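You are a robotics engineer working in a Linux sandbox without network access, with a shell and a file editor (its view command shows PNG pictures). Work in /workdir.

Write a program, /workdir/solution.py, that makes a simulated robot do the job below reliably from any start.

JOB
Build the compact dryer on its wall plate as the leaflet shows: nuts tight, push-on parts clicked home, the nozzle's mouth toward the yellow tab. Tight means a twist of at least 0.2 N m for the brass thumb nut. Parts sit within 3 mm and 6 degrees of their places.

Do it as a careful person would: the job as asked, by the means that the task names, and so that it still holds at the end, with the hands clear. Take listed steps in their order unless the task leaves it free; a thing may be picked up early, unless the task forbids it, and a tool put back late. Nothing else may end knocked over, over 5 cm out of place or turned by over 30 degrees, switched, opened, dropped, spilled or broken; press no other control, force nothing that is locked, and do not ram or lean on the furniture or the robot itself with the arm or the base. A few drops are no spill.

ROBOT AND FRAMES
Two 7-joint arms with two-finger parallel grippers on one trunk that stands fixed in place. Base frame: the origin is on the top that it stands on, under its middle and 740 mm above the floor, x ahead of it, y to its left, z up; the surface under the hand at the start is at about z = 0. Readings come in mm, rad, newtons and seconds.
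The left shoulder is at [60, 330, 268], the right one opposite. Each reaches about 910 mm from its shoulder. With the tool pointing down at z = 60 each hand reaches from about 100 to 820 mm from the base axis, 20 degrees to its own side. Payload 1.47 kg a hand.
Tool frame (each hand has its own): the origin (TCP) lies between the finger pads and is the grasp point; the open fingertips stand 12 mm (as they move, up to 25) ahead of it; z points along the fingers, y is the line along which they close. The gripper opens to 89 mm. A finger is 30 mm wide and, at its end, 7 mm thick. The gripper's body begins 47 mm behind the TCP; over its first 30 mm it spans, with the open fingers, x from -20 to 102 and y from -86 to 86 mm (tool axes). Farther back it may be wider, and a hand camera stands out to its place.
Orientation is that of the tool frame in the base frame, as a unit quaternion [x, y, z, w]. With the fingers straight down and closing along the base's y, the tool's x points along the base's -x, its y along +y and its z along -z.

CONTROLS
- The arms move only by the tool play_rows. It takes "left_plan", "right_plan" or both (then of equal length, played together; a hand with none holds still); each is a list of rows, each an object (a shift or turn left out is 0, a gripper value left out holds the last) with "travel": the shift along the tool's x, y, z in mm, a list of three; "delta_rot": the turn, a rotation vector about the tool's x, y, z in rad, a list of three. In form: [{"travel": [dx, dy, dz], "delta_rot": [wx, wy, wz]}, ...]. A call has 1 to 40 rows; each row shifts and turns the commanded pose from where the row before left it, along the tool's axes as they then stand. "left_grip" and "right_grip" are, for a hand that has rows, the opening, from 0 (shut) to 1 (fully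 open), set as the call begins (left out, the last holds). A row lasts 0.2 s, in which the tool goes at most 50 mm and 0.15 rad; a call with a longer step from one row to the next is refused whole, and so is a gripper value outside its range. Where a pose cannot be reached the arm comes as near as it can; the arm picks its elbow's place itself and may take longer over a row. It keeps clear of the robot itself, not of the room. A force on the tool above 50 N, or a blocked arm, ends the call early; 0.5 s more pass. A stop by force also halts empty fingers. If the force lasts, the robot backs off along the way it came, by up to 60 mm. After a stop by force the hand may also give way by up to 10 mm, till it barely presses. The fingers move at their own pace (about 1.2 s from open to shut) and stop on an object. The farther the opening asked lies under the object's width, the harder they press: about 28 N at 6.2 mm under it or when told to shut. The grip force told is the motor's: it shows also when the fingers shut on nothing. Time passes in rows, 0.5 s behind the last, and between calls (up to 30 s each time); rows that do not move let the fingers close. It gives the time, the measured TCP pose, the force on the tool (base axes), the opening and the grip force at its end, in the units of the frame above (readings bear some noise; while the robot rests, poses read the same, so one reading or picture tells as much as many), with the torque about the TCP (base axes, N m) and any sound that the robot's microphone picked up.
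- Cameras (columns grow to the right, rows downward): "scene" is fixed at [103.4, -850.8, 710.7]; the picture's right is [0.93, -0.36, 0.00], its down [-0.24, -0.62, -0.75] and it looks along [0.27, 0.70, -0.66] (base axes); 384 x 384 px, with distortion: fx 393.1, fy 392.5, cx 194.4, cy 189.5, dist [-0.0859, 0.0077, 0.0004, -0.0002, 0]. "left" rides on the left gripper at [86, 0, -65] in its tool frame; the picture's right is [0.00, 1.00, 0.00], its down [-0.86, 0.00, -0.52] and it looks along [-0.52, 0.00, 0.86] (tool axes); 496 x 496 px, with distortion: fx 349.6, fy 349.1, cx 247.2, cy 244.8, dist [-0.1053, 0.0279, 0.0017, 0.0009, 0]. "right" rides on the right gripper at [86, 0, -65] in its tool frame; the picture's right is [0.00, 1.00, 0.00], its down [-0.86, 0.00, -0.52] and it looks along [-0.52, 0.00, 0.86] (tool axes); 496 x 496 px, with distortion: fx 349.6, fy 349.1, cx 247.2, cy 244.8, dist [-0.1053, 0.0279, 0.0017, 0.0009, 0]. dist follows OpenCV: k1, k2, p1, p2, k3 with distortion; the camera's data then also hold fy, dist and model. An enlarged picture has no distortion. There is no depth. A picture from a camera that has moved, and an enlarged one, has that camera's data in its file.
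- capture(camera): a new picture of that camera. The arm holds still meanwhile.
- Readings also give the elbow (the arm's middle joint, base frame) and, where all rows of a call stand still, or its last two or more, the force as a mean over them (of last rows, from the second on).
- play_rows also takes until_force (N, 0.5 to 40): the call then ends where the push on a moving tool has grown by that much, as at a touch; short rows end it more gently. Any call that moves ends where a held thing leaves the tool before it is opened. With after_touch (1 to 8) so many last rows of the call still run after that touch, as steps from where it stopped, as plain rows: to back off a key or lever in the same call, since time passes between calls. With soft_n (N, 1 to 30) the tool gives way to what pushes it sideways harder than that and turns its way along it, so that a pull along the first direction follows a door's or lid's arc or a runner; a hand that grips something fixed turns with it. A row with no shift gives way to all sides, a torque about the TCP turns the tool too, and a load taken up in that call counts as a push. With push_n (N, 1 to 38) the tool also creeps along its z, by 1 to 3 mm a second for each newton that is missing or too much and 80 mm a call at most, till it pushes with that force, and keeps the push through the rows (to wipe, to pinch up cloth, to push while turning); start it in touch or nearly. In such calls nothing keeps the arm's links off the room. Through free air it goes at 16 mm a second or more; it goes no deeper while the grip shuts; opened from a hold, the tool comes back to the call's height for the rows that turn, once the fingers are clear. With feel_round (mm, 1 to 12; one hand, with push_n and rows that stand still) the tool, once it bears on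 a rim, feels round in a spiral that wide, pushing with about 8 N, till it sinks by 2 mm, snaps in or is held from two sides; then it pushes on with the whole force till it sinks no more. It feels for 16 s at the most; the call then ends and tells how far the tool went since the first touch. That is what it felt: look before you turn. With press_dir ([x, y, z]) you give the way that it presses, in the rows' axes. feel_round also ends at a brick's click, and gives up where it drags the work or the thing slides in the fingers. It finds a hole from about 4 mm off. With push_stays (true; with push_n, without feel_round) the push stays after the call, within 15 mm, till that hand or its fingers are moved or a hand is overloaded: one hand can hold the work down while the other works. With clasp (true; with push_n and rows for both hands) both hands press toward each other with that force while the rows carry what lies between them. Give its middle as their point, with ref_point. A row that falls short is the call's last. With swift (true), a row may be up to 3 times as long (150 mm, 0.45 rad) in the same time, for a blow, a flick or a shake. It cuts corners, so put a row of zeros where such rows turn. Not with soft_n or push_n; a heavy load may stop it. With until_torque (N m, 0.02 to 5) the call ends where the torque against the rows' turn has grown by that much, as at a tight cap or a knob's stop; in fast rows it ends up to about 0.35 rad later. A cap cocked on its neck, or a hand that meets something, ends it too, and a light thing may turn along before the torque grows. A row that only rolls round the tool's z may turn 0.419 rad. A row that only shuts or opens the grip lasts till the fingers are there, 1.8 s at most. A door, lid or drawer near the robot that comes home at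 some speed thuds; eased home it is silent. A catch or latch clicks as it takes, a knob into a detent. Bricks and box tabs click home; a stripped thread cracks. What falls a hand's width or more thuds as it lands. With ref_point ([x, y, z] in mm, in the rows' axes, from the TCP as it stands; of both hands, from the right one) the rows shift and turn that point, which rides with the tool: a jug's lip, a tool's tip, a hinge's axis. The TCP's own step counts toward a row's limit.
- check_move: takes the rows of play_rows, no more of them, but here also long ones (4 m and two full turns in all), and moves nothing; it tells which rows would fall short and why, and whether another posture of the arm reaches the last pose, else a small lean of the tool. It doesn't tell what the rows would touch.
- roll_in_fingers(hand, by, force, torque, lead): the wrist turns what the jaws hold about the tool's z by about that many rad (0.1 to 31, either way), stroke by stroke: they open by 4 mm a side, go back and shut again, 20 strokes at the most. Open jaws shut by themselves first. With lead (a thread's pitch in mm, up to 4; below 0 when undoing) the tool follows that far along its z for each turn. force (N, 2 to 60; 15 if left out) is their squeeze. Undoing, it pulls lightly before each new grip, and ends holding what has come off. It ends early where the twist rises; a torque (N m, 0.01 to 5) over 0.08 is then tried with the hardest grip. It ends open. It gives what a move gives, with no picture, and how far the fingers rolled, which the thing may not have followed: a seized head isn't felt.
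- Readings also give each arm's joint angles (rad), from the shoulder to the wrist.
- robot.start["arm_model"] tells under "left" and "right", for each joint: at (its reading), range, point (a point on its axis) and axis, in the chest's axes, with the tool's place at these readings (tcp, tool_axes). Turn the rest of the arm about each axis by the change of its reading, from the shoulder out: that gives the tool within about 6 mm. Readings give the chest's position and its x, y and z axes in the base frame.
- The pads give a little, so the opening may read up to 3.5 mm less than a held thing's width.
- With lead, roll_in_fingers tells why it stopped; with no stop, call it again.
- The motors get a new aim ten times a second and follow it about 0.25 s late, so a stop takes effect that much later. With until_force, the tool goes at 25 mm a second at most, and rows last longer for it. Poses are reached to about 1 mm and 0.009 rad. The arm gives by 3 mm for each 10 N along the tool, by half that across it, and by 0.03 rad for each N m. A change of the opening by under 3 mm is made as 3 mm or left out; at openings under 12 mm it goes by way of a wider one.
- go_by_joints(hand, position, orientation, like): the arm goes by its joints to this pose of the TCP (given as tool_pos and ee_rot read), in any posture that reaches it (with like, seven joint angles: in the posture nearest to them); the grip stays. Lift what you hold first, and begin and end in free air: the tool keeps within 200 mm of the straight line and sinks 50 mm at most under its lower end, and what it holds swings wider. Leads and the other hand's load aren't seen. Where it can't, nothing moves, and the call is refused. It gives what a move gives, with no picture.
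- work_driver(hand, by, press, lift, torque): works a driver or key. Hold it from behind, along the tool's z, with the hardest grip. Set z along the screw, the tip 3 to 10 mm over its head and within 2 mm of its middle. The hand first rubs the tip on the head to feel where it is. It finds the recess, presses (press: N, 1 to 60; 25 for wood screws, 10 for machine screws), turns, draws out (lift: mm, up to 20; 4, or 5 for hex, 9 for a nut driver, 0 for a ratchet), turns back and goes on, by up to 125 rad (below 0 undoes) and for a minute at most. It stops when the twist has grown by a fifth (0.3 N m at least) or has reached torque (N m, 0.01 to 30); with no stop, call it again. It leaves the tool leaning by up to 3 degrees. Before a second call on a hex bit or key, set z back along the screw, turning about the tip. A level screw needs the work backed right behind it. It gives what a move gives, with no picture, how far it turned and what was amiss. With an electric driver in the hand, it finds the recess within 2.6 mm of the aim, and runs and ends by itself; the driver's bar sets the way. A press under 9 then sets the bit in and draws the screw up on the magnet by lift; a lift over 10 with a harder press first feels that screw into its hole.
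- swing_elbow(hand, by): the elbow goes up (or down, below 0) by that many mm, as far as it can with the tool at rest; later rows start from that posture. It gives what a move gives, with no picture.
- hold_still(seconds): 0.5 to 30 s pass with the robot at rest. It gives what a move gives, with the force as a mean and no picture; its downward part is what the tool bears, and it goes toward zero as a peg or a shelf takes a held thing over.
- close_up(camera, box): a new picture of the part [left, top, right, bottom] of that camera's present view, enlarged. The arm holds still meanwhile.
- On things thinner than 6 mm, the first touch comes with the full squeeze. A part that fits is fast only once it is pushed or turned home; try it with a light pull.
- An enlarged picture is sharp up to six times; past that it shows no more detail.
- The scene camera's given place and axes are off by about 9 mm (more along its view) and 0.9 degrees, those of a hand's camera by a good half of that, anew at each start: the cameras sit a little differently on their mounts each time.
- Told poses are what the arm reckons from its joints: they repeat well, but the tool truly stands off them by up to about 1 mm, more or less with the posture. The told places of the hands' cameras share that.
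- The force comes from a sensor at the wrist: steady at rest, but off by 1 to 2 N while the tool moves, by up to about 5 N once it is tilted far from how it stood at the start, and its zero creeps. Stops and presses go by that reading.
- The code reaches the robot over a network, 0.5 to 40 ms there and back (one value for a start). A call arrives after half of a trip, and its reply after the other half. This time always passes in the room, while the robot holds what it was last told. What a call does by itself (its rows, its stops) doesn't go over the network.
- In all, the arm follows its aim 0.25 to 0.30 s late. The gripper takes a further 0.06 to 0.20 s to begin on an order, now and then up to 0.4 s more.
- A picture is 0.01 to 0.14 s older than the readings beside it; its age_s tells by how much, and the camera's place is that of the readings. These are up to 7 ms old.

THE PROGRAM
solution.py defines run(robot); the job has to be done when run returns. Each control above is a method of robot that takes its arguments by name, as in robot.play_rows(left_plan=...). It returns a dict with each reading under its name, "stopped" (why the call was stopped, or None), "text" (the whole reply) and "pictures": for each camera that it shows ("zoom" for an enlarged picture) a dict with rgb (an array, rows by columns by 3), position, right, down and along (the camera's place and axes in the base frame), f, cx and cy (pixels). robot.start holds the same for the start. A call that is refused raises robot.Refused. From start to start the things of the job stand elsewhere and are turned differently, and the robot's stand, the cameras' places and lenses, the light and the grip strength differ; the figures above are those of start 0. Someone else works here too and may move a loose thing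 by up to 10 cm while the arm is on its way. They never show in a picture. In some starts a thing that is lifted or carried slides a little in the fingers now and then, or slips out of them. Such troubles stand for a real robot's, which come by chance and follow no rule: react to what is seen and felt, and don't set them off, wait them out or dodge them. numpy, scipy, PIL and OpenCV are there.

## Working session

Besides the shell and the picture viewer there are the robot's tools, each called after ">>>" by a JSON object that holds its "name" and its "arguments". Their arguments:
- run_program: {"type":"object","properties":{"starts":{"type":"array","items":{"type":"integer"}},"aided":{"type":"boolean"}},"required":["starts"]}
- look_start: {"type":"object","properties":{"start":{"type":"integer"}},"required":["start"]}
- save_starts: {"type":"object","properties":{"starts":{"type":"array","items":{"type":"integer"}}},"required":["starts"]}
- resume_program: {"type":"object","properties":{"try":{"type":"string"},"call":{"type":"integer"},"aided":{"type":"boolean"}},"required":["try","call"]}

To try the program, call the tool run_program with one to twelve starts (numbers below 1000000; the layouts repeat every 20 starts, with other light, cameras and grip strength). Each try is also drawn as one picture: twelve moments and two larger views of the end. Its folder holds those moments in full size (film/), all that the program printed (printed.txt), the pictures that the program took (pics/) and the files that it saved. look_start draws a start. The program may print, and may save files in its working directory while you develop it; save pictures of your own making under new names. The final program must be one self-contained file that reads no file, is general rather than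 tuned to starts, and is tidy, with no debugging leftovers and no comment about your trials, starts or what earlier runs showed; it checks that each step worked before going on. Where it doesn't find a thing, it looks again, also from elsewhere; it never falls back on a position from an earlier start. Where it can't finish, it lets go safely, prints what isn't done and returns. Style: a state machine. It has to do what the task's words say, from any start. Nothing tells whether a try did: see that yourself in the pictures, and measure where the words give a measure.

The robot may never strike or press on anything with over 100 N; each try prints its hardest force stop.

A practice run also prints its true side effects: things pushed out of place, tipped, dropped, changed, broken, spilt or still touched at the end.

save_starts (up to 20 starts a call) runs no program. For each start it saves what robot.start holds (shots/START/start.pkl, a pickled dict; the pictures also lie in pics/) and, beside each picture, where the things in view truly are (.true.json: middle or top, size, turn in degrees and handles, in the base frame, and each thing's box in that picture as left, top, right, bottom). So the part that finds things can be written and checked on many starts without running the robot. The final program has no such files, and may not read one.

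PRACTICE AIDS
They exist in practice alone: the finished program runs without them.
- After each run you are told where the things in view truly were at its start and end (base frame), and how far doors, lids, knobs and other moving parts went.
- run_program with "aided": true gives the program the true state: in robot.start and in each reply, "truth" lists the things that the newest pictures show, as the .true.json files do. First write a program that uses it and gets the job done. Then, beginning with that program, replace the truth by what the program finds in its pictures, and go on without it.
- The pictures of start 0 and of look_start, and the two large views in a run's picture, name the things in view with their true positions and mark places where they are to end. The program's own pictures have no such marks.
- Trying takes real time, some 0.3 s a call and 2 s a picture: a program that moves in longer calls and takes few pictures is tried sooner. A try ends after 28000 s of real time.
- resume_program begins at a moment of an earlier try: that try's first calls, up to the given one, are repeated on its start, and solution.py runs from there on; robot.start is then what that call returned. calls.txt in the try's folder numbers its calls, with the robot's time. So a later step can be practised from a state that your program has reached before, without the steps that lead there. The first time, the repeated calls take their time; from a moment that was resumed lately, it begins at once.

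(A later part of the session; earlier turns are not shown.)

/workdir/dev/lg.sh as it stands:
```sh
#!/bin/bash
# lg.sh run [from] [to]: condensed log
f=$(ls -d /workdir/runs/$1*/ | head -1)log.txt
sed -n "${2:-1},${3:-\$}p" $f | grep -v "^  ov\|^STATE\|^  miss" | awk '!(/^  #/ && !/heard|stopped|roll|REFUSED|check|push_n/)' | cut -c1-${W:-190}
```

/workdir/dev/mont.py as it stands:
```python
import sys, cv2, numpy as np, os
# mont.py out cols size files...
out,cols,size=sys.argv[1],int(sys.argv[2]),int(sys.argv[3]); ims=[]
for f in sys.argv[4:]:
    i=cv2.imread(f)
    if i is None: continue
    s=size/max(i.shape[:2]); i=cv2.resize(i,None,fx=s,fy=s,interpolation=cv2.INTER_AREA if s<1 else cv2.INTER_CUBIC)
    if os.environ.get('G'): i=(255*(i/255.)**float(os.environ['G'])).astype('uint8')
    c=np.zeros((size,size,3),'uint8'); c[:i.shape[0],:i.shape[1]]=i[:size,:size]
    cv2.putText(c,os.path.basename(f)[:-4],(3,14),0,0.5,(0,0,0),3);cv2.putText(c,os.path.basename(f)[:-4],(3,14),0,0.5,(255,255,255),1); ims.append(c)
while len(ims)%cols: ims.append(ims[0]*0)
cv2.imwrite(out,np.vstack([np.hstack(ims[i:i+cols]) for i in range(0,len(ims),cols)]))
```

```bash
            facing = heading(target[:2] - arm.chain.base) + 180 + roll
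            if self.travel(arm, viewpoint(target, distance, slant, facing), room):
                return True
        return False

    def overview(self):
        """A wide picture from the working hand, and its colours."""
        view = self.arm.look()
        if self.arm.wood is None:
            self.arm.wood = wood_colour(view)
        return view, colour_map(view, self.arm.wood)

    def close_look(self, thing, pose, margin=10):
        corners = place(pose, thing.shape.corners())
        around = brick(*zip(corners.min(0) - margin, corners.max(0) + margin))
        return self.arm.look(around, self.things(thing))

    def note_bare_table(self, view, labels):
        cells = np.array([(x, y, 0) for x in range(100, 600, 20) for y in range(-800, 801, 20)])
        pixels = view.project(cells)
        cells, pixels = cells[view.contains(pixels)], pixels[view.contains(pixels)].astype(int)
        space = cv2.distanceTransform(np.uint8(labels == 0), cv2.DIST_L2, 3)[pixels[:, 1], pixels[:, 0]]
        self.bare.update((x, y) for x, y, _ in cells[space * view.eye[2] / view.focal > 35])

    def forget_moved_parts(self, view, labels):
        """Give up the places of the parts that should be in the picture, but where it shows bare table."""
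        for part in self.parts:
            if part.pose is not None and view.contains(view.project(part.middle()), 20):
                outline = silhouette(view, [(part.shape, part.pose)])
                if np.mean(labels[outline] == 0) > 0.8:
                    log("moved?", part.name)  #DEV
                    part.last_seen, part.pose = part.middle(), None

    def shows(self, part, view, pose, agreed):
        """Whether the picture bears out that the part is at this pose, its edges agreeing that well."""
        tinted = colour_agreement(view, colour_map(view, self.arm.wood), part.shape, pose, part.colours)
        log("shows", part.name, agreed, tinted, place(pose, part.centre), pose[2, 2])  #DEV
        show("rec", view, [(part.shape, pose)])  #DEV
        return agreed > 0.72 or agreed > 0.35 and tinted > 0.45 and agreed + tinted > 1.15

    def look_for_parts(self, view, labels):
        """Try the missing parts on each patch of the picture that no known thing accounts for."""
        for spot in spots(view, labels, self.things()):
            middle = view.on_level(spot.pixel, 0.4 * min(spot.girth, 140)) * (1, 1, 0)
            likely = [part for part in self.missing() if 0.6 < spot.girth / part.girth < 1.65
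                      and spot.share(part.colours) > 0.6 and spot.share(part.colours[:1]) > 0.15]
            if likely and spot.stands_alone and np.linalg.norm(middle - self.plate.pose[:3, 3]) < 700:
                size = max(np.ptp(part.shape.corners(), axis=0).max() for part in likely) * 0.7 + 10
                close = self.arm.look(middle + brick((-size, size), (-size, size), (0, 40)), self.things())
                fits = [(*locate(part.shape, [close], part.rests, middle), part) for part in likely]
                for pose, agreed, part in sorted(fits, key=lambda entry: -entry[1]):
                    if self.shows(part, close, pose, agreed):
                        part.pose = pose
                        break

    def sight_plate(self, views, in_front=()):
        """Find the plate again, with all that is fitted on it, in these pictures (the widest one first)."""
        plate = self.plate
        for view in views:
            view.blockers[1:] = [*in_front, *self.things(plate, self.body, self.leaflet)]
        pose, agreed = track(plate.shape, views, plate.pose, 4, NEARBY)
        if agreed < 0.5:
            guesses = [plate.pose @ turn(Z, yaw) for yaw in range(-10, 11)]
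            ranked = sorted(scan(plate.shape, views[0], guesses, 1.2, 25), key=lambda entry: -entry[0])
            fits = [track(plate.shape, views, guess, 4, 2 * NEARBY) for _, guess in ranked[:3]]
            pose, agreed = max([(pose, agreed), *fits], key=lambda entry: entry[1])
        log("base", agreed, (pose - plate.pose)[:3, 3], heading(pose[:3, 0]), pose[:3, 3])  #DEV
        for view in views: show("base", view, [(plate.shape, pose)])  #DEV
        self.plate_seen_by = self.arm if agreed > 0.42 else None
        if self.plate_seen_by is None:
            raise Setback("the plate is not where it was")
        plate.pose = pose


# ---------------------------------------------------------------------------
# The job, as a state machine: each state is a method that returns the next state
# ---------------------------------------------------------------------------

PATIENCE = 24
# Roll from the arm's own heading, slant and distance.
CALIBRATION_VIEWS = [(0, 10, 400), (-60, 34, 290), (-130, 18, 270), (60, 36, 340), (130, 22, 280), (90, 20, 260),
                     (-90, 20, 300), (30, 30, 280)]
NUT_TORQUE, NUT_PITCH = 0.3, 1.0


class Job(Workplace):
    def __init__(self, robot):
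        super().__init__(robot)
        self.part, self.transfer, self.held = None, None, None
        self.failed_picks, self.uncalibrated = [], list(self.arms)
        self.patience, self.trouble = PATIENCE, None

    def run(self):
        """Each pick and each setback costs patience, and each fitted part restores it."""
        state = self.start
        while state:
            log("STATE", state.__name__, self.part and self.part.name)  #DEV
            try:
                state = state()
            except Setback as setback:
                log("SETBACK", setback)  #DEV
                self.patience, self.trouble = self.patience - 2, setback
                state = self.recover if self.patience > -8 else self.report

    # -- getting to know the table

    def start(self):
        for arm in self.arms:
            arm.move(shift(z=max(0, 380 - arm.pose[2, 3])) @ arm.pose)
        for arm in reversed(self.arms):
            arm.unwind(arm.chain.aside)
            arm.parked = True
        return self.find_plate

    def find_plate(self):
        plate = self.plate
        for spot in ([] if plate.pose is None else [plate.pose[:2, 3]]) + SURVEY_SPOTS:
            if self.visit((*spot, 0), SURVEY_HEIGHT, 0):
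                view, labels = self.overview()
                for patch in spots(view, labels, self.things(plate)):
                    if 120 < patch.girth < 260:
                        pose, agreed = locate(plate.shape, [view], [(np.eye(4), 360)], view.on_level(patch.pixel, 0))
                        log("plate", agreed, pose[:3, 3])  #DEV
                        if agreed > 0.48 and view.contains(view.project(pose[:3, 3]), 60):
                            plate.pose, self.plate_seen_by = pose, self.arm
                            return self.find_leaflet if self.leaflet.pose is None else self.calibrate_cameras
        raise Setback("the plate was not found")

    def find_leaflet(self):
        """The leaflet stands behind the plate; it is the one thing tall enough to be in a hand's way."""
        leaflet = self.leaflet
        leaflet.pose = behind = self.plate.pose @ shift(x=180)
        for aside in (0, 120, -120):
            if self.visit(place(behind, (-130, aside, 0)), SURVEY_HEIGHT, 0):
                view = self.arm.look()
                guesses = [behind @ turn(Z, yaw) for yaw in range(-12, 13)]
                pose = max(scan(leaflet.shape, view, guesses, 3.0, 110), key=lambda entry: entry[0])[1]
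                pose = fit(leaflet.shape, [view], pose, reaches=(8, 5, 3))[0]
                agreed = Match(view, leaflet.shape, pose, 5).weights.mean()
                log("leaflet", agreed, place(pose, leaflet.centre), heading(pose[:3, 0]))  #DEV
                show("leaf", view, [(leaflet.shape, pose)])  #DEV
                if agreed > 0.6:
                    leaflet.pose = pose
                    break
        return self.calibrate_cameras

    def calibrate_cameras(self):
        """Find how each hand's camera sits on its mount, from a few views of the plate."""
        middle = place(self.plate.pose, (0, 0, 20))
        around = place(self.plate.pose, brick((-108, 108), (-108, 108), (0, 30)))
        for arm in sorted(self.uncalibrated, key=lambda arm: arm is not self.arm):
            views, room = [], self.room()
            for roll, slant, distance in CALIBRATION_VIEWS:
                facing = heading(middle[:2] - arm.chain.base) + 180 + roll
                if len(views) < 5 and self.travel(arm, viewpoint(middle, distance, slant, facing), room):
                    views.append(arm.look(around))
            if len(views) < 3:
                raise Setback(f"the {arm.side} hand can't see the plate from enough sides")
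            pose, mount = calibrate(self.plate.shape, views, self.plate.pose)
            log("calibrated", arm.side, [round(agreement(self.plate.shape, [view], pose), 2) for view in views], pose[:3, 3], heading(pose[:3, 0]), mount[:3, 3], np.degrees(rotvec_of(mount)))  #DEV
            if min(agreement(self.plate.shape, [view], pose) for view in views) < 0.4:
                self.plate_seen_by = None
                raise Setback("the views of the plate don't agree")
            self.plate.pose, arm.mount = pose, mount
            self.uncalibrated.remove(arm)
        return self.survey

    def survey(self):
        """Look over the table till every part is found: first where a lost one was last seen, then everywhere."""
        if self.plate_seen_by is None:
            return self.find_plate
        if self.uncalibrated:
            return self.calibrate_cameras
        last_seen = [part.last_seen[:2] for part in self.missing() if part.last_seen is not None]
        nearest_first = sorted(SURVEY_SPOTS[:4], key=lambda spot: -spot[1] * self.arm.chain.base[1])
        slant, roll = (0, 0) if self.patience > PATIENCE - 8 else (15, 60 - 40 * (self.patience % 4))
        for spot in last_seen + nearest_first + SURVEY_SPOTS[4:]:
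            if self.missing() and self.visit((*spot, 0), SURVEY_HEIGHT, slant, (roll, 0, 60, -60, 120, -120)):
                view, labels = self.overview()
                self.note_bare_table(view, labels)
                self.forget_moved_parts(view, labels)
                self.look_for_parts(view, labels)
        if self.patience == PATIENCE: log("missing", [part.name for part in self.missing()]); checkpoint(self)  #DEV
        return self.choose

    # -- taking a part

    def choose(self):
        """Bring a hand over the next part of the leaflet, or over a part that is in the way of that one."""
        self.transfer, self.patience = None, self.patience - 1
        due, *later = [part for part in self.parts if not part.fitted] or [None]
        if due is None or self.patience < 0:
            return self.finish
        self.part = due
        if due.pose is None:
            raise Setback(f"the {due.name} was not found")
        near = sorted((np.linalg.norm(place(part.pose, part.skin) - due.middle(), axis=1).min(), index)
                      for index, part in enumerate(later) if part.pose is not None)
        for part in [due] + [later[index] for distance, index in near if distance < NEAR]:
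            planner = Planner(self.arms, part, self.plate.pose @ due.seat, self.room(part), self.free_spots(part))
            for transfer in itertools.islice(planner.transfers() if part is due else planner.clearings(due.middle()), 60):
                if self.approach(transfer, planner.room):
                    self.part, self.transfer = part, transfer
                    log("transfer", part.name, transfer.arm.side, transfer.final, transfer.width, transfer.opening, "pick", transfer.arm.chain.describe(part.pose @ transfer.grip), "put", transfer.arm.chain.describe(transfer.goal @ transfer.grip), transfer.goal[:3, 3])  #DEV
                    return self.inspect
        self.failed_picks.clear()
        raise Setback(f"no hand reaches the {due.name}")

    def approach(self, transfer, room):
        """Bring the hand over the part, if the whole transfer can be done. Tells whether it can."""
        arm, part = transfer.arm, transfer.part
        pick, put = part.pose @ transfer.grip, transfer.goal @ transfer.grip
        if any(arm is other and gap(pick, pose)[0] < 10 and gap(pick, pose)[1] < 25 for other, pose in self.failed_picks):
            return False
        onward = transfer.carrying(pick, invert(transfer.grip), room)
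        if onward is None:
            return False
        if transfer.final and part.hides_plate and self.plate_seen_by is not arm:
            if not self.travel(arm, shift(z=HOVER) @ put, self.room()):
                return False
            self.sight_plate([arm.look()])
        return self.travel(arm, pick @ shift(z=-HOVER), self.room(), then=[[pick], onward, [put]])

    def inspect(self):
        """See that the part is still there and lies as was thought, and just where."""
        part, before = self.part, self.part.pose
        view = self.close_look(part, before, 15)
        pose, agreed = track(part.shape, [view], before, 5, ON_TABLE if part.on_table() else ANYHOW)
        if part.on_table():
            fresh, fresh_agreed = locate(part.shape, [view], part.rests, part.middle() * (1, 1, 0))
            log("inspect evidence", evidence(part.shape, [view], pose), evidence(part.shape, [view], fresh), gap(pose, fresh))  #DEV
            if evidence(part.shape, [view], fresh) > evidence(part.shape, [view], pose) + 3:
                pose, agreed = fresh, fresh_agreed
        if not self.shows(part, view, pose, agreed):
            part.last_seen, part.pose = part.middle(), None
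            raise Setback(f"the {part.name} is not where it was")
        part.pose = part.nearest_alike(pose, before)
        distance, angle = gap(part.pose, before)
        log("inspect", distance, angle)  #DEV
        return self.grasp if distance < 8 and angle < 8 else self.choose

    def grasp(self):
        arm, part, transfer = self.arm, self.part, self.transfer
        tool = part.pose @ transfer.grip
        self.failed_picks.append((arm, tool))
        arm.move(tool @ shift(z=-40), width=transfer.opening)
        met = arm.feel(tool[:3, 3] - arm.aim[:3, 3], 6)
        view = self.close_look(part, part.pose)
        pose, agreed = max(fit(part.shape, [view], part.pose, NEARBY, (3, 2, 1.2, 0.8)),
                           track(part.shape, [view], part.pose, 3, NEARBY), key=lambda entry: entry[1])
        if met or not self.shows(part, view, pose, agreed):
            self.lose_sight()
            raise Setback("the fingers met something on their way down" if met else f"the {part.name} has moved")
        log("grasp off", (invert(arm.pose) @ pose - invert(transfer.grip))[:3, 3])  #DEV
        transfer.origin, pose = part.pose, part.nearest_alike(pose, part.pose)
        arm.grip(max(transfer.width - 12, 0))
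        if not self.holding():
            self.lose_sight()
            raise Setback(f"the fingers did not close on the {part.name}")
        self.held = invert(arm.pose) @ pose
        self.held[1, 3] = invert(transfer.grip)[1, 3]
        on_plate, part.pose = not part.on_table(), None
        return self.try_pull if on_plate else self.carry

    def holding(self):
        return -5 < self.arm.width - self.transfer.width < 2.5

    def lose_sight(self):
        if self.part.on_table():
            self.part.last_seen, self.part.pose = self.part.middle(), None

    def try_pull(self):
        """Lift a part off the plate gently; if it is fast there already, it stays."""
        low = self.arm.aim
        if self.arm.feel(6 * Z, 5, stride=1) and self.holding():
            self.arm.move(low)
            self.part.fast = True
            return self.tighten if self.part.thread else self.release
        return self.carry

    # -- carrying it

    def carry(self):
        if not self.arm.travel(self.transfer.carrying(self.arm.aim, self.held, self.room())):
            raise Setback(f"there is no way to carry the {self.part.name}")
        return self.align if self.transfer.final else self.set_down

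    def measure_hold(self):
        """See how the part sits in the fingers; returns the picture."""
        arm, part = self.arm, self.part
        start, axes = arm.pose @ self.held, arm.pose[:3, :3]
        view = self.close_look(part, start, 10)
        del view.blockers[1:]
        firm, agreed = fit(part.shape, [view], start, IN_HAND, (3, 2, 1.2, 0.8, 0.6), axes)
        loose, better = fit(part.shape, [view], start, SLIPPED, (5, 3, 2, 1.2, 0.8, 0.6), axes)
        if max(agreed, better) < 0.7:
            pads = arm.pose @ shift(z=12)
            slides = [pads @ shift(x, 0, z) @ turn(Y, angle) @ invert(pads) @ start
                      for x in (-6, 0, 6) for z in (-4, 3, 10) for angle in (-20, -10, 0, 10, 20)]
            fits = [fit(part.shape, [view], slide, SLIPPED, (4, 2.5, 1.5, 0.8), axes) for slide in slides]
            loose, better = max([(loose, better), *fits], key=lambda entry: evidence(part.shape, [view], entry[0]))
        for tag, p, a in (("firm", firm, agreed), ("loose", loose, better)):  #DEV
            log("hold", tag, a, (invert(arm.pose) @ p)[:3, 3] - self.held[:3, 3], np.degrees(rotvec_of(invert(arm.pose) @ p @ invert(self.held))))  #DEV
        distance, angle = gap(firm, loose)
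        slipped = better > agreed + 0.08 and (distance > 2 or angle > 2)
        if slipped: log("SLIPPED")  #DEV
        show("hold", view, [(part.shape, loose if slipped else firm)])  #DEV
        if not self.holding():
            raise Setback(f"the {part.name} has slipped out of the fingers")
        self.held = invert(arm.pose) @ (loose if slipped else firm)
        return view

    def set_down(self):
        arm, part, transfer = self.arm, self.part, self.transfer
        self.measure_hold()
        arm.move(shift(z=6) @ transfer.goal @ invert(self.held))
        arm.feel(-14 * Z, 2.5, stride=1.5)
        arm.grip(transfer.width + 16)
        part.pose, self.held = transfer.goal, None
        arm.move(arm.pose @ shift(z=-HOVER))
        return self.survey

    # -- fitting it

    def sight_seat(self, views, in_front=()):
        """Find the plate again; the part's goal follows it."""
        seat = invert(self.plate.pose) @ self.transfer.goal
        self.sight_plate(views, in_front)
        self.transfer.goal = self.plate.pose @ seat

    def align(self):
        """See the held part and what it goes on in the same pictures, and bring it right over its seat."""
        arm, part, transfer = self.arm, self.part, self.transfer
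        for _ in range(3):
            view = self.measure_hold()
            if not part.hides_plate:
                self.sight_seat([arm.look(), view], [(part.shape, arm.pose @ self.held)])
            goal = shift(z=part.entry + 4) @ transfer.goal @ invert(self.held)
            distance, angle = np.linalg.norm((goal - arm.pose)[:2, 3]), gap(goal, arm.pose)[1]
            arm.move(goal)
            if distance < 2 and angle < 2:
                break
        if part.name in OFFSET: arm.move(shift(*OFFSET[part.name]) @ goal)  #DEV
        return self.insert

    def height_over_seat(self):
        return (self.arm.pose @ self.held - self.transfer.goal)[2, 3]

    def insert(self):
        """Lower the part till it touches; where it stops short, feel round in widening circles."""
        arm, part, transfer = self.arm, self.part, self.transfer
        above, arm.heard_snap = arm.aim, False
        for radius in (0, 0.8, 1.6, 2.4, 3.2):
            if radius:
                arm.wiggle(radius, 6)
            arm.feel(-(self.height_over_seat() + 3) * Z, 4, stride=2)
            log("touch", radius, self.height_over_seat(), arm.force, (arm.pose - above)[:2, 3])  #DEV
            if not self.holding():
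                raise Setback(f"the {part.name} has slipped out of the fingers")
            if self.height_over_seat() < part.thread + 2.8:
                return self.tighten if part.thread else self.push
        arm.move(shift(z=(above - arm.pose)[2, 3] + 4) @ arm.pose, stride=10)
        transfer.tries += 1
        if transfer.tries > 1 or part.hides_plate:
            self.plate_seen_by = None
            raise Setback(f"the {part.name} did not find its seat")
        return self.align

    def push(self):
        self.arm.feel(-(self.height_over_seat() + 9) * Z, 18 if self.part.click else 10, stride=1.5)
        self.part.fast = self.arm.heard_snap
        log("pushed", self.height_over_seat(), self.arm.force)  #DEV
        return self.release

    def tighten(self):
        """Take the nut afresh, with the wrist's axis on the stud's, and run it down till the twist is reached."""
        arm, part, transfer = self.arm, self.part, self.transfer
        upright = frame((arm.pose @ self.held)[:3, 3], transfer.goal[:3, :3])
        arm.grip(transfer.width + 10)
        part.pose, self.held = upright, None
        arm.move(upright @ transfer.grip)
        for _ in range(5):
            arm.call("roll_in_fingers", hand=arm.side, by=31, force=15, torque=NUT_TORQUE, lead=NUT_PITCH)
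            if arm.stopped:
                break
        part.fast = "torque asked" in arm.stopped
        return self.release

    def release(self):
        arm, part, transfer = self.arm, self.part, self.transfer
        arm.grip(transfer.width + 8)
        part.pose, self.held = transfer.goal, None
        arm.move(shift(z=45) @ arm.pose)
        return self.press if part.click and not part.fast else self.verify

    def press(self):
        """Push the part home with the shut fingers on its top."""
        arm, part, transfer = self.arm, self.part, self.transfer
        top = place(transfer.goal, (0, 0, part.click))
        above = frame(top + (fingertip(0) + 20) * Z, (transfer.goal @ transfer.grip)[:3, :3])
        arm.move(above)
        arm.grip(0)
        for force in (33, 40):
            arm.move(shift(z=-14) @ above)
            arm.feel(-24 * Z, force, stride=1.5)
            log("press", force, arm.pose[2, 3] - fingertip(0) - top[2])  #DEV
            if arm.heard_snap:
                break
        part.fast = arm.heard_snap
        arm.move(shift(z=10) @ above)
        return self.verify

    def verify(self):
        """The part is fitted if it has clicked or taken the twist where it should, and is seen in its seat."""
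        arm, part, transfer = self.arm, self.part, self.transfer
        arm.grip(FULL_OPENING)
        view = arm.look()
        if not part.hides_plate:
            self.sight_seat([view])
        view.blockers[1:] = self.things(part)
        pose, agreed = fit(part.shape, [view], transfer.goal, SEATED, (2.5, 1.6, 1.2, 0.8))
        loose, better = max((fit(part.shape, [view], shift(z=height) @ transfer.goal, ANYHOW, (5, 3, 2, 1.2, 0.8))
                             for height in (0, part.entry / 2, part.entry)), key=lambda entry: entry[1])
        log("verify", agreed, (pose - transfer.goal)[:3, 3], np.degrees(rotvec_of(pose @ invert(transfer.goal))), "loose", better, (loose - transfer.goal)[:3, 3], np.degrees(rotvec_of(loose @ invert(transfer.goal))), part.fast)  #DEV
        show("ver", view, [(part.shape, pose)])  #DEV
        if better > agreed + 0.15:
            pose, agreed = loose, better
        distance, angle = gap(part.nearest_alike(pose, transfer.goal), transfer.goal)
        seen_home = agreed > 0.35 and distance < 3 and angle < 5
        if not (part.fast if part.click else seen_home and (part.fast or not part.thread)):
            part.last_seen, part.pose = part.middle(), pose if agreed > 0.35 else None
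            raise Setback(f"the {part.name} is not home")
        part.pose, part.fitted = None, True
        self.plate.shape.include(part.shape, part.seat)
        self.patience, self.failed_picks = PATIENCE, []
        checkpoint(self)  #DEV
        return self.choose

    # -- when something went wrong, and the end

    def recover(self):
        """Get clear of whatever is near the fingers; a part that is still held goes back on the table."""
        arm, part = self.arm, self.part
        if self.held is not None:
            arm.grip(max(self.transfer.width - 12, 0))
            if self.holding():
                return self.put_back
            part.last_seen, self.held = place(arm.pose @ self.held, part.centre), None
            self.failed_picks.pop()
        return self.back_off

    def put_back(self):
        arm, part, transfer = self.arm, self.part, self.transfer
        here, room = arm.pose @ self.held, self.room()
        if gap(here, transfer.origin)[0] > 5 and self.patience > -4:
            rest = part.resting(frame(axes=(transfer.goal if transfer.final else transfer.origin)[:3, :3]))
            goals = [shift(*spot) @ rest for spot in self.free_spots(part)]
            transfer.final = False
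            for transfer.goal in [transfer.origin] * part.on_table(transfer.origin) + goals:
                if arm.travel(transfer.carrying(arm.aim, self.held, room)):
                    return self.set_down
        arm.feel(-(place(here, part.skin)[:, 2].min() + 5) * Z, 2.5)
        part.last_seen, self.held = place(arm.pose @ self.held, part.centre), None
        return self.back_off

    def back_off(self):
        arm = self.arm
        if self.transfer is not None and arm.width < self.transfer.opening - 3:
            arm.grip(self.transfer.opening)
        if arm.pose[2, 3] < 250:
            arm.play(rows_through(arm.pose, straight(arm.pose, arm.pose @ shift(z=-HOVER))))
        return self.survey if self.patience > 0 else self.finish

    def finish(self):
        if not self.arm.parked:
            self.park()
        return self.report

    def report(self):
        undone = [part.name for part in self.parts if not part.fitted]
        print(f"Not fitted: {', '.join(undone)} ({self.trouble})." if undone else "The dryer is built.")


def run(robot):
    robot = Spy(robot)  #DEV
    job = Job(robot)
    resume(job)  #DEV
    job.run()
EOF
python3 - <<'EOF'
s=open('/workdir/src/f_parts.py').read()
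s=s.replace('''    def on_table(self):
        return place(self.pose, self.shape.corners())[:, 2].min() < 2.5
''','''    def on_table(self, pose=None):
        return bool(place(self.pose if pose is None else pose, self.shape.corners())[:, 2].min() < 2.5)

    def nearest_alike(self, pose, other):
        """Of the poses in which the part looks as it does in the first, the one nearest to the other."""
        if self.period == ROUND:
            return pose @ turn(Z, heading((invert(pose) @ other)[:3, 0]))
        return min((pose @ turn(Z, yaw) for yaw in range(0, 360, self.period)), key=lambda alike: gap(alike, other)[1])
''')
open('/workdir/src/f_parts.py','w').write(s)
s=open('/workdir/src/d_search.py').read()
s=s.replace("Returns the thing's pose, the camera's offset from its told place, and the agreement reached.","Returns the thing's pose and the camera's offset from its told place; the views are corrected.")
s=s.replace('''    placed, mount = arrange(values)
    return placed, mount, agreement(shape, views, placed)''','''    return arrange(values)''')
open('/workdir/src/d_search.py','w').write(s)
s=open('/workdir/dev/dbg.py').read()
a=s.index("def checkpoint"); b=s.index("class Spy")
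s=s[:a]+'''def checkpoint(job):
    st = dict(names=[t.name for t in [job.plate, job.leaflet, *job.parts]], things=[(t.pose, getattr(t, "fitted", None), t.last_seen) for t in [job.plate, job.leaflet, *job.parts]], bare=job.bare, arm=job.arms.index(job.arm),
              arms=[(a.mount, a.wood, a.parked) for a in job.arms], seen=job.plate_seen_by and job.plate_seen_by.side)
    t = job.arm.robot.n
    pickle.dump(st, open(f"ck_{t}.pkl", "wb")); log("CHECKPOINT", t)
def resume(job):
    _JOB[0] = job
    if job.arm.robot.start["time_s"] > 1:
        st = pickle.load(open(RESUME, "rb")); th = st["things"]
        if "names" not in st: th = th[:-2] + th[:-3:-1]
        for t, (p, f, l) in zip([job.plate, job.leaflet, *job.parts], th):
            t.pose = p
            if not isinstance(t, Part): continue
            t.last_seen = l
            if f is not None and f is not False: t.fitted, t.pose = True, None; job.plate.shape.include(t.shape, t.seat)
        job.bare, job.arm = st["bare"], job.arms[st["arm"]]
        for a, (m, w, p) in zip(job.arms, st["arms"]): a.mount, a.wood, a.parked = m, w, p
        job.uncalibrated = []; job.plate_seen_by = job.arms[st["seen"] == "right"] if st.get("seen") else job.arm
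        job.start = job.choose
'''+s[b:]
s=s.replace('''            if s.n > 1400: raise''','''            if s.n > 1500: raise''').replace('''log("STATE"''','''log("STATE"''')
s=s.replace('''def log(*a): _LOG.write(''','''_T0 = _time.time()
def log(*a):
    if a[0] in ("CHECKPOINT", "SETBACK"): a += (f"wall {_time.time() - _T0:.0f} cpu {_time.process_time():.0f}",)
    _LOG.write(''')
open('/workdir/dev/dbg.py','w').write(s)
EOF
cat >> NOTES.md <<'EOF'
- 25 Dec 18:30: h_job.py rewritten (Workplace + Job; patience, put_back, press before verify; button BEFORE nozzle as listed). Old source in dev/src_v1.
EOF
dev/mk.sh runs/017_start0/ck_523.pkl && echo ok; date
```

```text
ok
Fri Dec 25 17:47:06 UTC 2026
```

>>> {"name": "resume_program", "arguments": {"try": "017_start0", "call": 523}}

```text
start 0: the program ran to its end; ended at 1656 s after 298 calls; force stops 0; side effects: none; picture: runs/018_start0/film.png
truly, at the start (base frame, mm): white capacitor middle [221.0, 101.0, 26.0], turned 28.0 degrees; fan motor middle [200.0, -96.0, 27.0], turned -135.0 degrees; black fan housing middle [416.0, -354.0, 30.0], turned -86.0 degrees; blue timer middle [449.0, -188.0, 14.0], turned -110.0 degrees; green terminal block middle [269.0, -299.0, 8.0], turned -158.0 degrees; red fuse carrier middle [319.0, 163.0, 7.0], turned 101.0 degrees; orange fan middle [261.0, -195.0, 11.0], turned 77.0 degrees; brass thumb nut middle [160.0, -446.0, 10.0], turned -14.0 degrees; brass thumb nut middle [175.0, -337.0, 10.0], turned -63.0 degrees; yellow air filter middle [346.0, -515.0, 9.0], turned 54.0 degrees; brown heater middle [451.0, 200.0, 20.0], turned 18.0 degrees; white dryer cover middle [487.0, 377.0, 56.0], turned -75.0 degrees; air nozzle middle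 [214.0, 234.0, 21.0], turned 109.0 degrees; dryer wall plate middle [357.0, -10.0, 41.0], turned -90.0 degrees; dryer leaflet middle [633.0, -41.0, 133.0], turned -88.0 degrees
truly, at the end (base frame, mm): white dryer cover middle [366.0, -8.0, 60.0], turned -90.0 degrees; air nozzle middle [281.0, 237.0, 21.0], turned -14.0 degrees; teal button cap middle [318.0, 50.0, 111.0], turned 5.0 degrees; white valve head middle [415.0, 640.0, 26.0], turned -90.0 degrees; white valve head middle [415.0, 690.0, 26.0], turned -90.0 degrees; white valve head middle [415.0, 590.0, 26.0], turned -90.0 degrees; blue valve knob middle [330.0, 627.0, 8.0], turned -90.0 degrees; blue valve knob middle [330.0, 695.0, 8.0], turned -90.0 degrees; orange flow limiter middle [255.0, 640.0, 9.0], turned -90.0 degrees; green flow limiter middle [255.0, 690.0, 9.0], turned -90.0 degrees; white valve head middle [415.0, 540.0, 26.0], turned -90.0 degrees; blue valve knob middle [330.0, 559.0, 8.0], turned -90.0 degrees; green flow limiter middle [255.0, 590.0, 9.0], turned -90.0 degrees; orange flow limiter middle [255.0, 540.0, 9.0], turned -90.0 degrees
Not fitted: nozzle (the nozzle did not find its seat).
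```

```bash
cd /workdir; W=200 dev/lg.sh 018 | grep -v "^hold loose\|^inspect ev" | head -110
```

```text
base 0.63 [ 0.27 -1.52 -0.3 ] -0.18 [365.63 -10.44   0.47]
transfer cover left True 46 72 pick [  5.07 384.14 122.08 -69.84   0.     0.  ] put [-52.84 425.55 126.77 -27.13   0.    -0.  ] [365.35  -8.93   4.77]
shows cover 0.59 0.94 [488.26 377.06  56.17] 1.0
inspect 0.84 0.7
shows cover 0.83 0.94 [487.8  375.87  57.69] 1.0
grasp off [ 1.61  0.15 -2.46]
hold firm 0.85 [ 0.27 -0.36  0.23] [0.03 0.08 0.07]
  #542 t1145.5 play l plan=7 until_force=4 [317.0, -7.2, 127.7] F [-0.2, -0.6, -0.9] w 45.2 stopped in row 7 (left hand): FORCE
touch 0 2.82 [-0.2 -0.6 -0.9] [ 0.25 -0.03]
  #543 t1148.9 play l plan=14 push_n=6 [316.8, -8.1, 126.9] F [0.0, -1.6, 1.9] w 45.2 
  #544 t1150.0 play l plan=3 until_force=4 [316.6, -7.5, 127.3] F [0.4, -1.6, -1.4] w 45.2 stopped in row 3 (left hand): FORCE
touch 0.8 2.51 [ 0.4 -1.6 -1.4] [-0.15 -0.33]
  #545 t1151.8 play l plan=8 until_force=18 [316.7, -7.5, 127.3] F [0.2, -1.0, 0.1] w 45.2 stopped in row 7 (left hand): FORCE
pushed 2.57 [ 0.2 -1.   0.1]
  #551 t1161.1 play l plan=17 until_force=33 [365.6, -9.5, 124.5] F [-1.1, 1.3, 1.8] w 0.0 heard: snap | stopped in row 15 (left hand): FORCE
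press 33 -1.07
verify 0.81 [-0.02 -1.71  0.64] [ 0.09  0.38 -0.78] loose 0.81 [-0.05 -1.8   0.65] [ 0.05  0.4  -0.79] True
CHECKPOINT 554 wall 532 cpu 4
  #558 check: right hand would fall short: row 20 (row 20: the arm would meet the other arm; short by 23.0 mm and 0.0 rad; another posture of the arm reaches the last pose)
  #559 check: right hand would fall short: row 19, 20, 21, 22 (row 19: the arm would meet the other arm; short by 12.0 mm and 0.0 rad; another posture of the arm reaches the last pose)
transfer button cap right True 28 54 pick [ 79.55 494.6   34.72 -20.08   0.     0.  ] put [ 55.62 455.85 136.96   4.2   -0.    -0.  ] [317.52  46.26 102.24]
shows button cap 0.77 0.94 [149.59 156.96   9.2 ] 1.0
inspect 0.46 0.0
shows button cap 0.92 0.86 [149.22 157.08  10.7 ] 1.0
grasp off [ 0.28  0.29 -0.82]
hold firm 0.89 [-0.56 -0.43 -0.27] [-0.01 -0.05 -0.01]
base 0.51 [ 0.31 -0.63  1.05] -0.28 [365.94 -11.07   1.52]
  #574 t1196.5 play r plan=8 until_force=4 [318.0, 46.6, 142.7] F [0.2, 2.0, 1.5] w 27.6 stopped in row 7 (right hand): FORCE
touch 0 5.63 [0.2 2.  1.5] [-0.35  1.11]
  #575 t1199.8 play r plan=14 push_n=6 [318.3, 47.1, 142.2] F [-1.3, 4.0, 5.3] w 27.6 
  #576 t1201.0 play r plan=5 until_force=4 [318.1, 46.9, 142.4] F [0.0, 2.4, 2.0] w 27.6 stopped in row 3 (right hand): FORCE
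touch 0.8 5.33 [0.  2.4 2. ] [-0.25  1.41]
  #577 t1205.1 play r plan=18 push_n=6 [318.1, 47.5, 141.7] F [-1.5, 4.2, 5.5] w 27.6 
  #578 t1206.3 play r plan=4 until_force=4 [317.8, 47.2, 141.9] F [-0.1, 2.8, 1.8] w 27.6 stopped in row 3 (right hand): FORCE
touch 1.6 4.83 [-0.1  2.8  1.8] [-0.55  1.71]
  #579 t1211.3 play r plan=22 push_n=6 [318.1, 47.9, 137.7] F [-1.4, 3.5, 6.0] w 27.6 
  #580 t1212.4 play r plan=2 until_force=4 [317.7, 48.2, 136.5] F [-0.6, 5.2, -0.6] w 27.6 heard: snap | stopped in row 2 (right hand): FORCE
touch 2.4 -0.57 [-0.6  5.2 -0.6] [-0.65  2.71]
pushed -0.67 [-5.3  0.5 14.5]
base 0.75 [-0.36  1.74 -0.01] -0.22 [365.58  -9.34   1.51]
verify 0.78 [-0.62  0.76 -1.39] [ 0.04 -0.02  0.  ] loose 0.56 [-0.53  1.11 -2.04] [ 8.69 -3.82 -0.48] True
CHECKPOINT 585 wall 576 cpu 6
  #586 check: right hand would fall short: row 13, 14, 15, 16, 17, 18, 19, 20, 21, 22, 23, 24 (row 13: the arm would meet the other arm; short by 32.0 mm and 0.0 rad; another posture of the arm reache
  #587 check: right hand would fall short: row 14, 15, 16, 17, 18, 19, 20, 21, 22, 23, 24, 25 (row 14: the arm would meet the other arm; short by 49.0 mm and 0.0 rad; another posture of the arm reache
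  #588 check: right hand would fall short: row 14, 15 (row 14: the arm would meet the other arm; short by 49.0 mm and 0.0 rad; another posture of the arm reaches the last pose)
  #589 check: right hand would fall short: row 14 (row 14: the arm would meet the other arm; short by 32.0 mm and 0.0 rad; another posture of the arm reaches the last pose)
  #590 check: right hand would fall short: row 14, 15 (row 14: the arm would meet the other arm; short by 57.0 mm and 0.0 rad; another posture of the arm reaches the last pose)
  #591 check: right hand would fall short: row 14, 15, 16, 17, 18, 19, 20, 21, 22, 23, 24, 25, 26, 27 (row 14: the arm would meet the other arm; short by 48.0 mm and 0.0 rad; another posture of the ar
transfer nozzle right False 54 80 pick [ 75.13 582.12  34.66 -45.71   0.     0.  ] put [ 68.98 606.    34.66  -0.52   0.    -0.  ] [277.4  235.76   0.  ]
shows nozzle 0.72 0.84 [212.45 235.63  21.04] 1.0
inspect 2.1 0.04
shows nozzle 0.63 0.81 [213.15 234.78  21.94] 1.0
grasp off [-0.15  1.26 -0.7 ]
  #599 check: right hand would fall short: row 3 (row 3: the arm would meet the other arm; short by 10.0 mm and 0.0 rad; another posture of the arm reaches the last pose)
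SETBACK there is no way to carry the nozzle wall 588 cpu 8
  #601 t1232.2 play r plan=2 until_force=2.5 [207.9, 234.6, 35.0] F [0.0, 0.0, 0.8] w 52.8 stopped in row 2 (right hand): FORCE
shows nozzle 0.61 0.86 [213.88 236.18  21.02] 1.0
  #613 check: right hand would fall short: row 19, 20, 21, 22, 23, 24, 25, 26, 27, 28, 29, 30 (row 19: the arm would meet the other arm; short by 41.0 mm and 0.0 rad; another posture of the arm reache
  #614 check: right hand would fall short: row 19, 20, 21, 22, 23, 24, 25, 26, 27, 28, 29, 30 (row 19: the arm would meet the other arm; short by 48.0 mm and 0.0 rad; another posture of the arm reache
  #615 check: right hand would fall short: row 19, 20, 21, 22, 23, 24, 25, 26, 27, 28, 29, 30 (row 19: the arm would meet the other arm; short by 62.0 mm and 0.0 rad; another posture of the arm reache
transfer nozzle right False 54 80 pick [ 75.21 584.    34.67 111.62   0.    -0.  ] put [ 68.97 615.8   34.66  -0.51   0.    -0.  ] [281.   244.87   0.  ]
shows nozzle 0.62 0.67 [213.8  236.77  21.07] 1.0
inspect 0.45 1.72
shows nozzle 0.72 0.58 [212.75 236.65  22.58] 1.0
grasp off [ 1.68 -0.1  -2.14]
hold firm 0.76 [-0.73 -0.53  0.59] [ 0.    0.23 -0.32]
  #629 t1284.4 play r plan=10 until_force=2.5 [281.1, 244.4, 34.1] F [0.3, 0.1, 1.1] w 53.2 stopped in row 6 (right hand): FORCE
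transfer nozzle right True 54 80 pick [ 68.97 615.8   34.66  19.49   0.    -0.  ] put [ 51.31 411.35 136.31 -41.53  -0.    -0.  ] [317.26  -8.92 101.65]
shows nozzle 0.69 0.66 [280.75 239.98  21.01] 1.0
inspect 0.81 0.69
shows nozzle 0.72 0.57 [279.85 240.34  21.86] 1.0
grasp off [-0.13 -0.98 -0.62]
hold firm 0.69 [ 0.08 -0.46 -0.21] [-0.09  0.32 -0.65]
base 0.65 [0.36 0.72 0.33] -0.19 [365.94  -8.61   1.84]
  #644 t1303.0 play r plan=12 until_force=4 [317.3, -8.1, 148.0] F [0.1, -0.8, -0.1] w 53.2 stopped in row 6 (right hand): FORCE
touch 0 11.95 [ 0.1 -0.8 -0.1] [-0.54 -0.3 ]
  #645 t1306.4 play r plan=14 push_n=6 [318.3, -8.7, 144.7] F [-1.0, -5.4, 6.3] w 53.2 
  #646 t1307.6 play r plan=6 until_force=4 [318.1, -8.8, 144.1] F [-0.4, -2.3, 2.3] w 53.2 stopped in row 3 (right hand): FORCE
touch 0.8 8.05 [-0.4 -2.3  2.3] [ 0.26 -1.  ]
  #647 t1311.8 play r plan=18 push_n=6 [318.7, -8.4, 142.8] F [-0.9, -5.2, 6.3] w 53.2 
  #648 t1313.0 play r plan=5 until_force=4 [318.2, -8.9, 140.4] F [0.0, -1.4, 1.1] w 53.2 stopped in row 4 (right hand): FORCE
touch 1.6 4.35 [ 0.  -1.4  1.1] [ 0.36 -1.1 ]
  #649 t1318.0 play r plan=22 push_n=6 [318.3, -8.7, 140.2] F [0.0, -4.4, 4.3] w 53.2 
  #650 t1319.1 play r plan=4 until_force=4 [318.2, -8.7, 140.3] F [0.0, -0.9, 1.5] w 53.2 stopped in row 3 (right hand): FORCE
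touch 2.4 4.25 [ 0.  -0.9  1.5] [ 0.36 -0.9 ]
  #651 t1324.8 play r plan=26 push_n=6 [318.3, -8.6, 140.0] F [-0.6, -4.3, 4.4] w 53.2 
  #652 t1326.0 play r plan=4 until_force=4 [318.2, -8.6, 140.1] F [-0.4, -0.5, 1.5] w 53.2 stopped in row 3 (right hand): FORCE
touch 3.2 4.05 [-0.4 -0.5  1.5] [ 0.36 -0.8 ]
hold firm 0.64 [-0.72  0.23 -0.18] [ 0.02 -1.7  -0.6 ]
base 0.69 [ 0.1   0.09 -0.15] -0.15 [366.04  -8.52   1.69]
  #657 t1331.3 play r plan=12 until_force=4 [317.7, -7.6, 147.8] F [-0.5, -0.6, 1.0] w 53.2 stopped in row 7 (right hand): FORCE
touch 0 12.07 [-0.5 -0.6  1. ] [ 0.13 -0.22]
  #658 t1334.7 play r plan=14 push_n=6 [318.5, -8.2, 144.2] F [-2.0, -3.7, 5.2] w 53.2 
  #659 t1335.8 play r plan=6 until_force=4 [318.2, -8.5, 142.3] F [0.3, -0.7, -1.5] w 53.2 stopped in row 3 (right hand): FORCE
touch 0.8 6.57 [ 0.3 -0.7 -1.5] [ 0.63 -1.12]
  #660 t1340.0 play r plan=18 push_n=6 [318.3, -8.6, 140.7] F [-3.1, -5.3, 5.8] w 53.2 
  #661 t1341.1 play r plan=4 until_force=4 [318.1, -8.8, 140.6] F [-1.2, -2.1, 1.8] w 53.2 stopped in row 3 (right hand): FORCE
touch 1.6 4.87 [-1.2 -2.1  1.8] [ 0.53 -1.42]
  #662 t1346.1 play r plan=22 push_n=6 [318.4, -8.6, 140.3] F [-2.6, -4.5, 4.2] w 53.2 
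  #663 t1347.2 play r plan=4 until_force=4 [318.3, -8.6, 140.4] F [-1.0, -1.1, 0.9] w 53.2 stopped in row 3 (right hand): FORCE
touch 2.4 4.67 [-1.  -1.1  0.9] [ 0.73 -1.22]
  #664 t1353.0 play r plan=26 push_n=6 [318.6, -8.3, 139.9] F [-2.7, -4.2, 4.4] w 53.2 
  #665 t1354.1 play r plan=4 until_force=4 [318.5, -8.3, 140.1] F [-0.7, -1.2, 1.3] w 53.2 stopped in row 3 (right hand): FORCE
touch 3.2 4.37 [-0.7 -1.2  1.3] [ 0.93 -0.92]
SETBACK the nozzle did not find its seat wall 708 cpu 15
hold firm 0.5 [-0.1  -0.4   0.08] [-0.02 -0.23 -0.73]
SLIPPED
  #672 t1363.1 play r plan=10 until_force=2.5 [282.3, 242.8, 35.2] F [-0.2, -0.1, 0.8] w 53.2 stopped in row 5 (right hand): FORCE
plate 0.72 [366.57  -8.46   0.08]
SETBACK no hand reaches the nozzle wall 726 cpu 21
```

```bash
cd /workdir; W=200 dev/lg.sh 018 | grep -v "^hold loose\|^inspect ev" | sed -n '111,400p' | grep "SETBACK\|transfer\|touch\|shows\|hold\|SLIP" | cut -c1-150 | head -50; ls runs/018_start0/ov | grep jpg | head -30 | tr '\n' ' '; cd runs/018_start0/ov; python3 ../../../dev/mont.py /workdir/pics/a.png 4 470 008_*.jpg 009_*.jpg 010_*.jpg 011_*.jpg 022*.jpg 023*.jpg 024*.jpg 028*.jpg
```

```text
transfer nozzle right True 54 80 pick [ 68.9  616.06  34.66  18.87   0.    -0.  ] put [ 51.23 412.87 135.04 -41.75  -0.    -0.  ] [318.57  -8.02 100.3
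shows nozzle 0.66 0.65 [280.61 238.97  21.03] 1.0
shows nozzle 0.69 0.56 [281.1  239.31  21.99] 1.0
hold firm 0.66 [ 0.01 -0.26 -0.31] [-0.06  0.36 -0.9 ]
touch 0 9.51 [-1.3 -2.1  1.3] [-0.49 -0.83]
touch 0.8 6.41 [-0.2 -0.8 -2.3] [-0.09 -0.63]
touch 1.6 4.41 [-1.3 -1.6  1.5] [-0.39 -0.63]
touch 2.4 4.11 [-0.5 -0.8  1. ] [-0.19 -0.43]
touch 3.2 4.11 [-0.6 -0.9  1.6] [-0.29 -0.63]
hold firm 0.66 [-0.11 -0.13 -0.2 ] [ 0.02 -0.98  0.41]
touch 0 9.82 [-0.1 -0.4  0.6] [-0.24 -0.69]
touch 0.8 5.12 [ 0.3  0.3 -0.9] [-0.24 -0.79]
touch 1.6 4.62 [-0.3 -0.8  1. ] [-0.24 -0.99]
touch 2.4 4.42 [-0.2 -0.9  1.3] [-0.24 -0.99]
touch 3.2 4.32 [-0.2 -0.6  1.4] [-0.24 -0.79]
SETBACK the nozzle did not find its seat wall 829 cpu 25
hold firm 0.71 [0.16 0.1  0.24] [-0.12 -0.2   0.77]
SETBACK no hand reaches the nozzle wall 846 cpu 31
transfer nozzle right True 54 80 pick [ 68.88 615.06  34.69  19.53   0.    -0.  ] put [ 51.2  412.31 135.04 -41.56  -0.    -0.  ] [318.38  -8.59 100.3
shows nozzle 0.69 0.65 [280.64 238.07  21.06] 1.0
shows nozzle 0.69 0.57 [280.14 238.62  22.04] 1.0
hold firm 0.67 [-0.34 -0.49  0.25] [-0.04  0.27 -0.87]
touch 0 12.24 [-0.5 -0.9  1. ] [-0.23 -0.1 ]
touch 0.8 8.45 [-1.4 -2.6  2.5] [-0.53 -1.1 ]
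touch 1.6 4.35 [-1.4 -3.2  1.6] [-0.53 -1.2 ]
touch 2.4 4.05 [-2.2 -3.7  2.9] [-0.43 -1.  ]
touch 3.2 3.95 [-1.5 -2.8  2.1] [-0.33 -1.1 ]
hold firm 0.67 [ 0.02  0.16 -0.46] [ 0.02 -0.56  0.36]
touch 0 9.51 [-0.2 -0.6  0.8] [-0.22 -0.61]
touch 0.8 5.91 [ 0.4  0.1 -2.3] [-0.22 -0.41]
touch 1.6 4.61 [-0.7 -1.   1. ] [-0.12 -0.51]
touch 2.4 4.51 [-0.7 -0.7  0.9] [-0.22 -0.61]
touch 3.2 4.41 [-0.8 -0.4  1.5] [-0.22 -0.61]
SETBACK the nozzle did not find its seat wall 946 cpu 35
hold firm 0.73 [ 0.41 -0.07  0.06] [-0.1  -0.39  1.18]
SETBACK no hand reaches the nozzle wall 962 cpu 41
transfer nozzle right True 54 80 pick [ 68.85 614.22  34.72   9.63   0.    -0.  ] put [ 51.23 412.48 134.99 -51.61  -0.    -0.  ] [318.27  -8.28 100.3
shows nozzle 0.66 0.65 [280.48 237.96  21.08] 1.0
shows nozzle 0.75 0.57 [280.1  238.    21.98] 1.0
hold firm 0.71 [-0.53 -0.05 -0.01] [ 0.    0.21 -0.01]
touch 0 9.48 [-1.3 -2.2  1.3] [-0.35 -0.93]
touch 0.8 4.98 [-1.2 -1.9  0.8] [-0.05 -0.83]
touch 1.6 4.37 [-0.7 -0.5  0.7] [-0.25 -0.73]
touch 2.4 4.17 [-1.  -1.   1.5] [-0.25 -0.73]
touch 3.2 4.17 [-0.8 -0.9  1.3] [-0.15 -0.63]
hold firm 0.64 [-0.69 -0.35 -0.48] [ 0.   -2.05 -1.22]
hold firm 0.7 [-0.06 -0.02  0.18] [-0.07 -0.84  0.36]
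touch 0 9.7 [ 0.  -0.1  0.8] [-0.12 -0.56]
touch 0.8 5.41 [-0.6 -1.1  0.6] [-0.22 -0.66]
touch 1.6 4.6 [-0.5 -0.4  0.9] [ 0.28 -0.66]
001_base.jpg 002_rec.jpg 003_rec.jpg 004_hold.jpg 005_ver.jpg 006_rec.jpg 007_rec.jpg 008_hold.jpg 009_base.jpg 010_base.jpg 011_base.jpg 012_ver.jpg 013_rec.jpg 014_rec.jpg 015_rec.jpg 016_rec.jpg 017_rec.jpg 018_hold.jpg 019_rec.jpg 020_rec.jpg 021_hold.jpg 022_base.jpg 023_base.jpg 024_hold.jpg 025_base.jpg 026_base.jpg 027_hold.jpg 028_rec.jpg 029_rec.jpg 030_hold.jpg 
```

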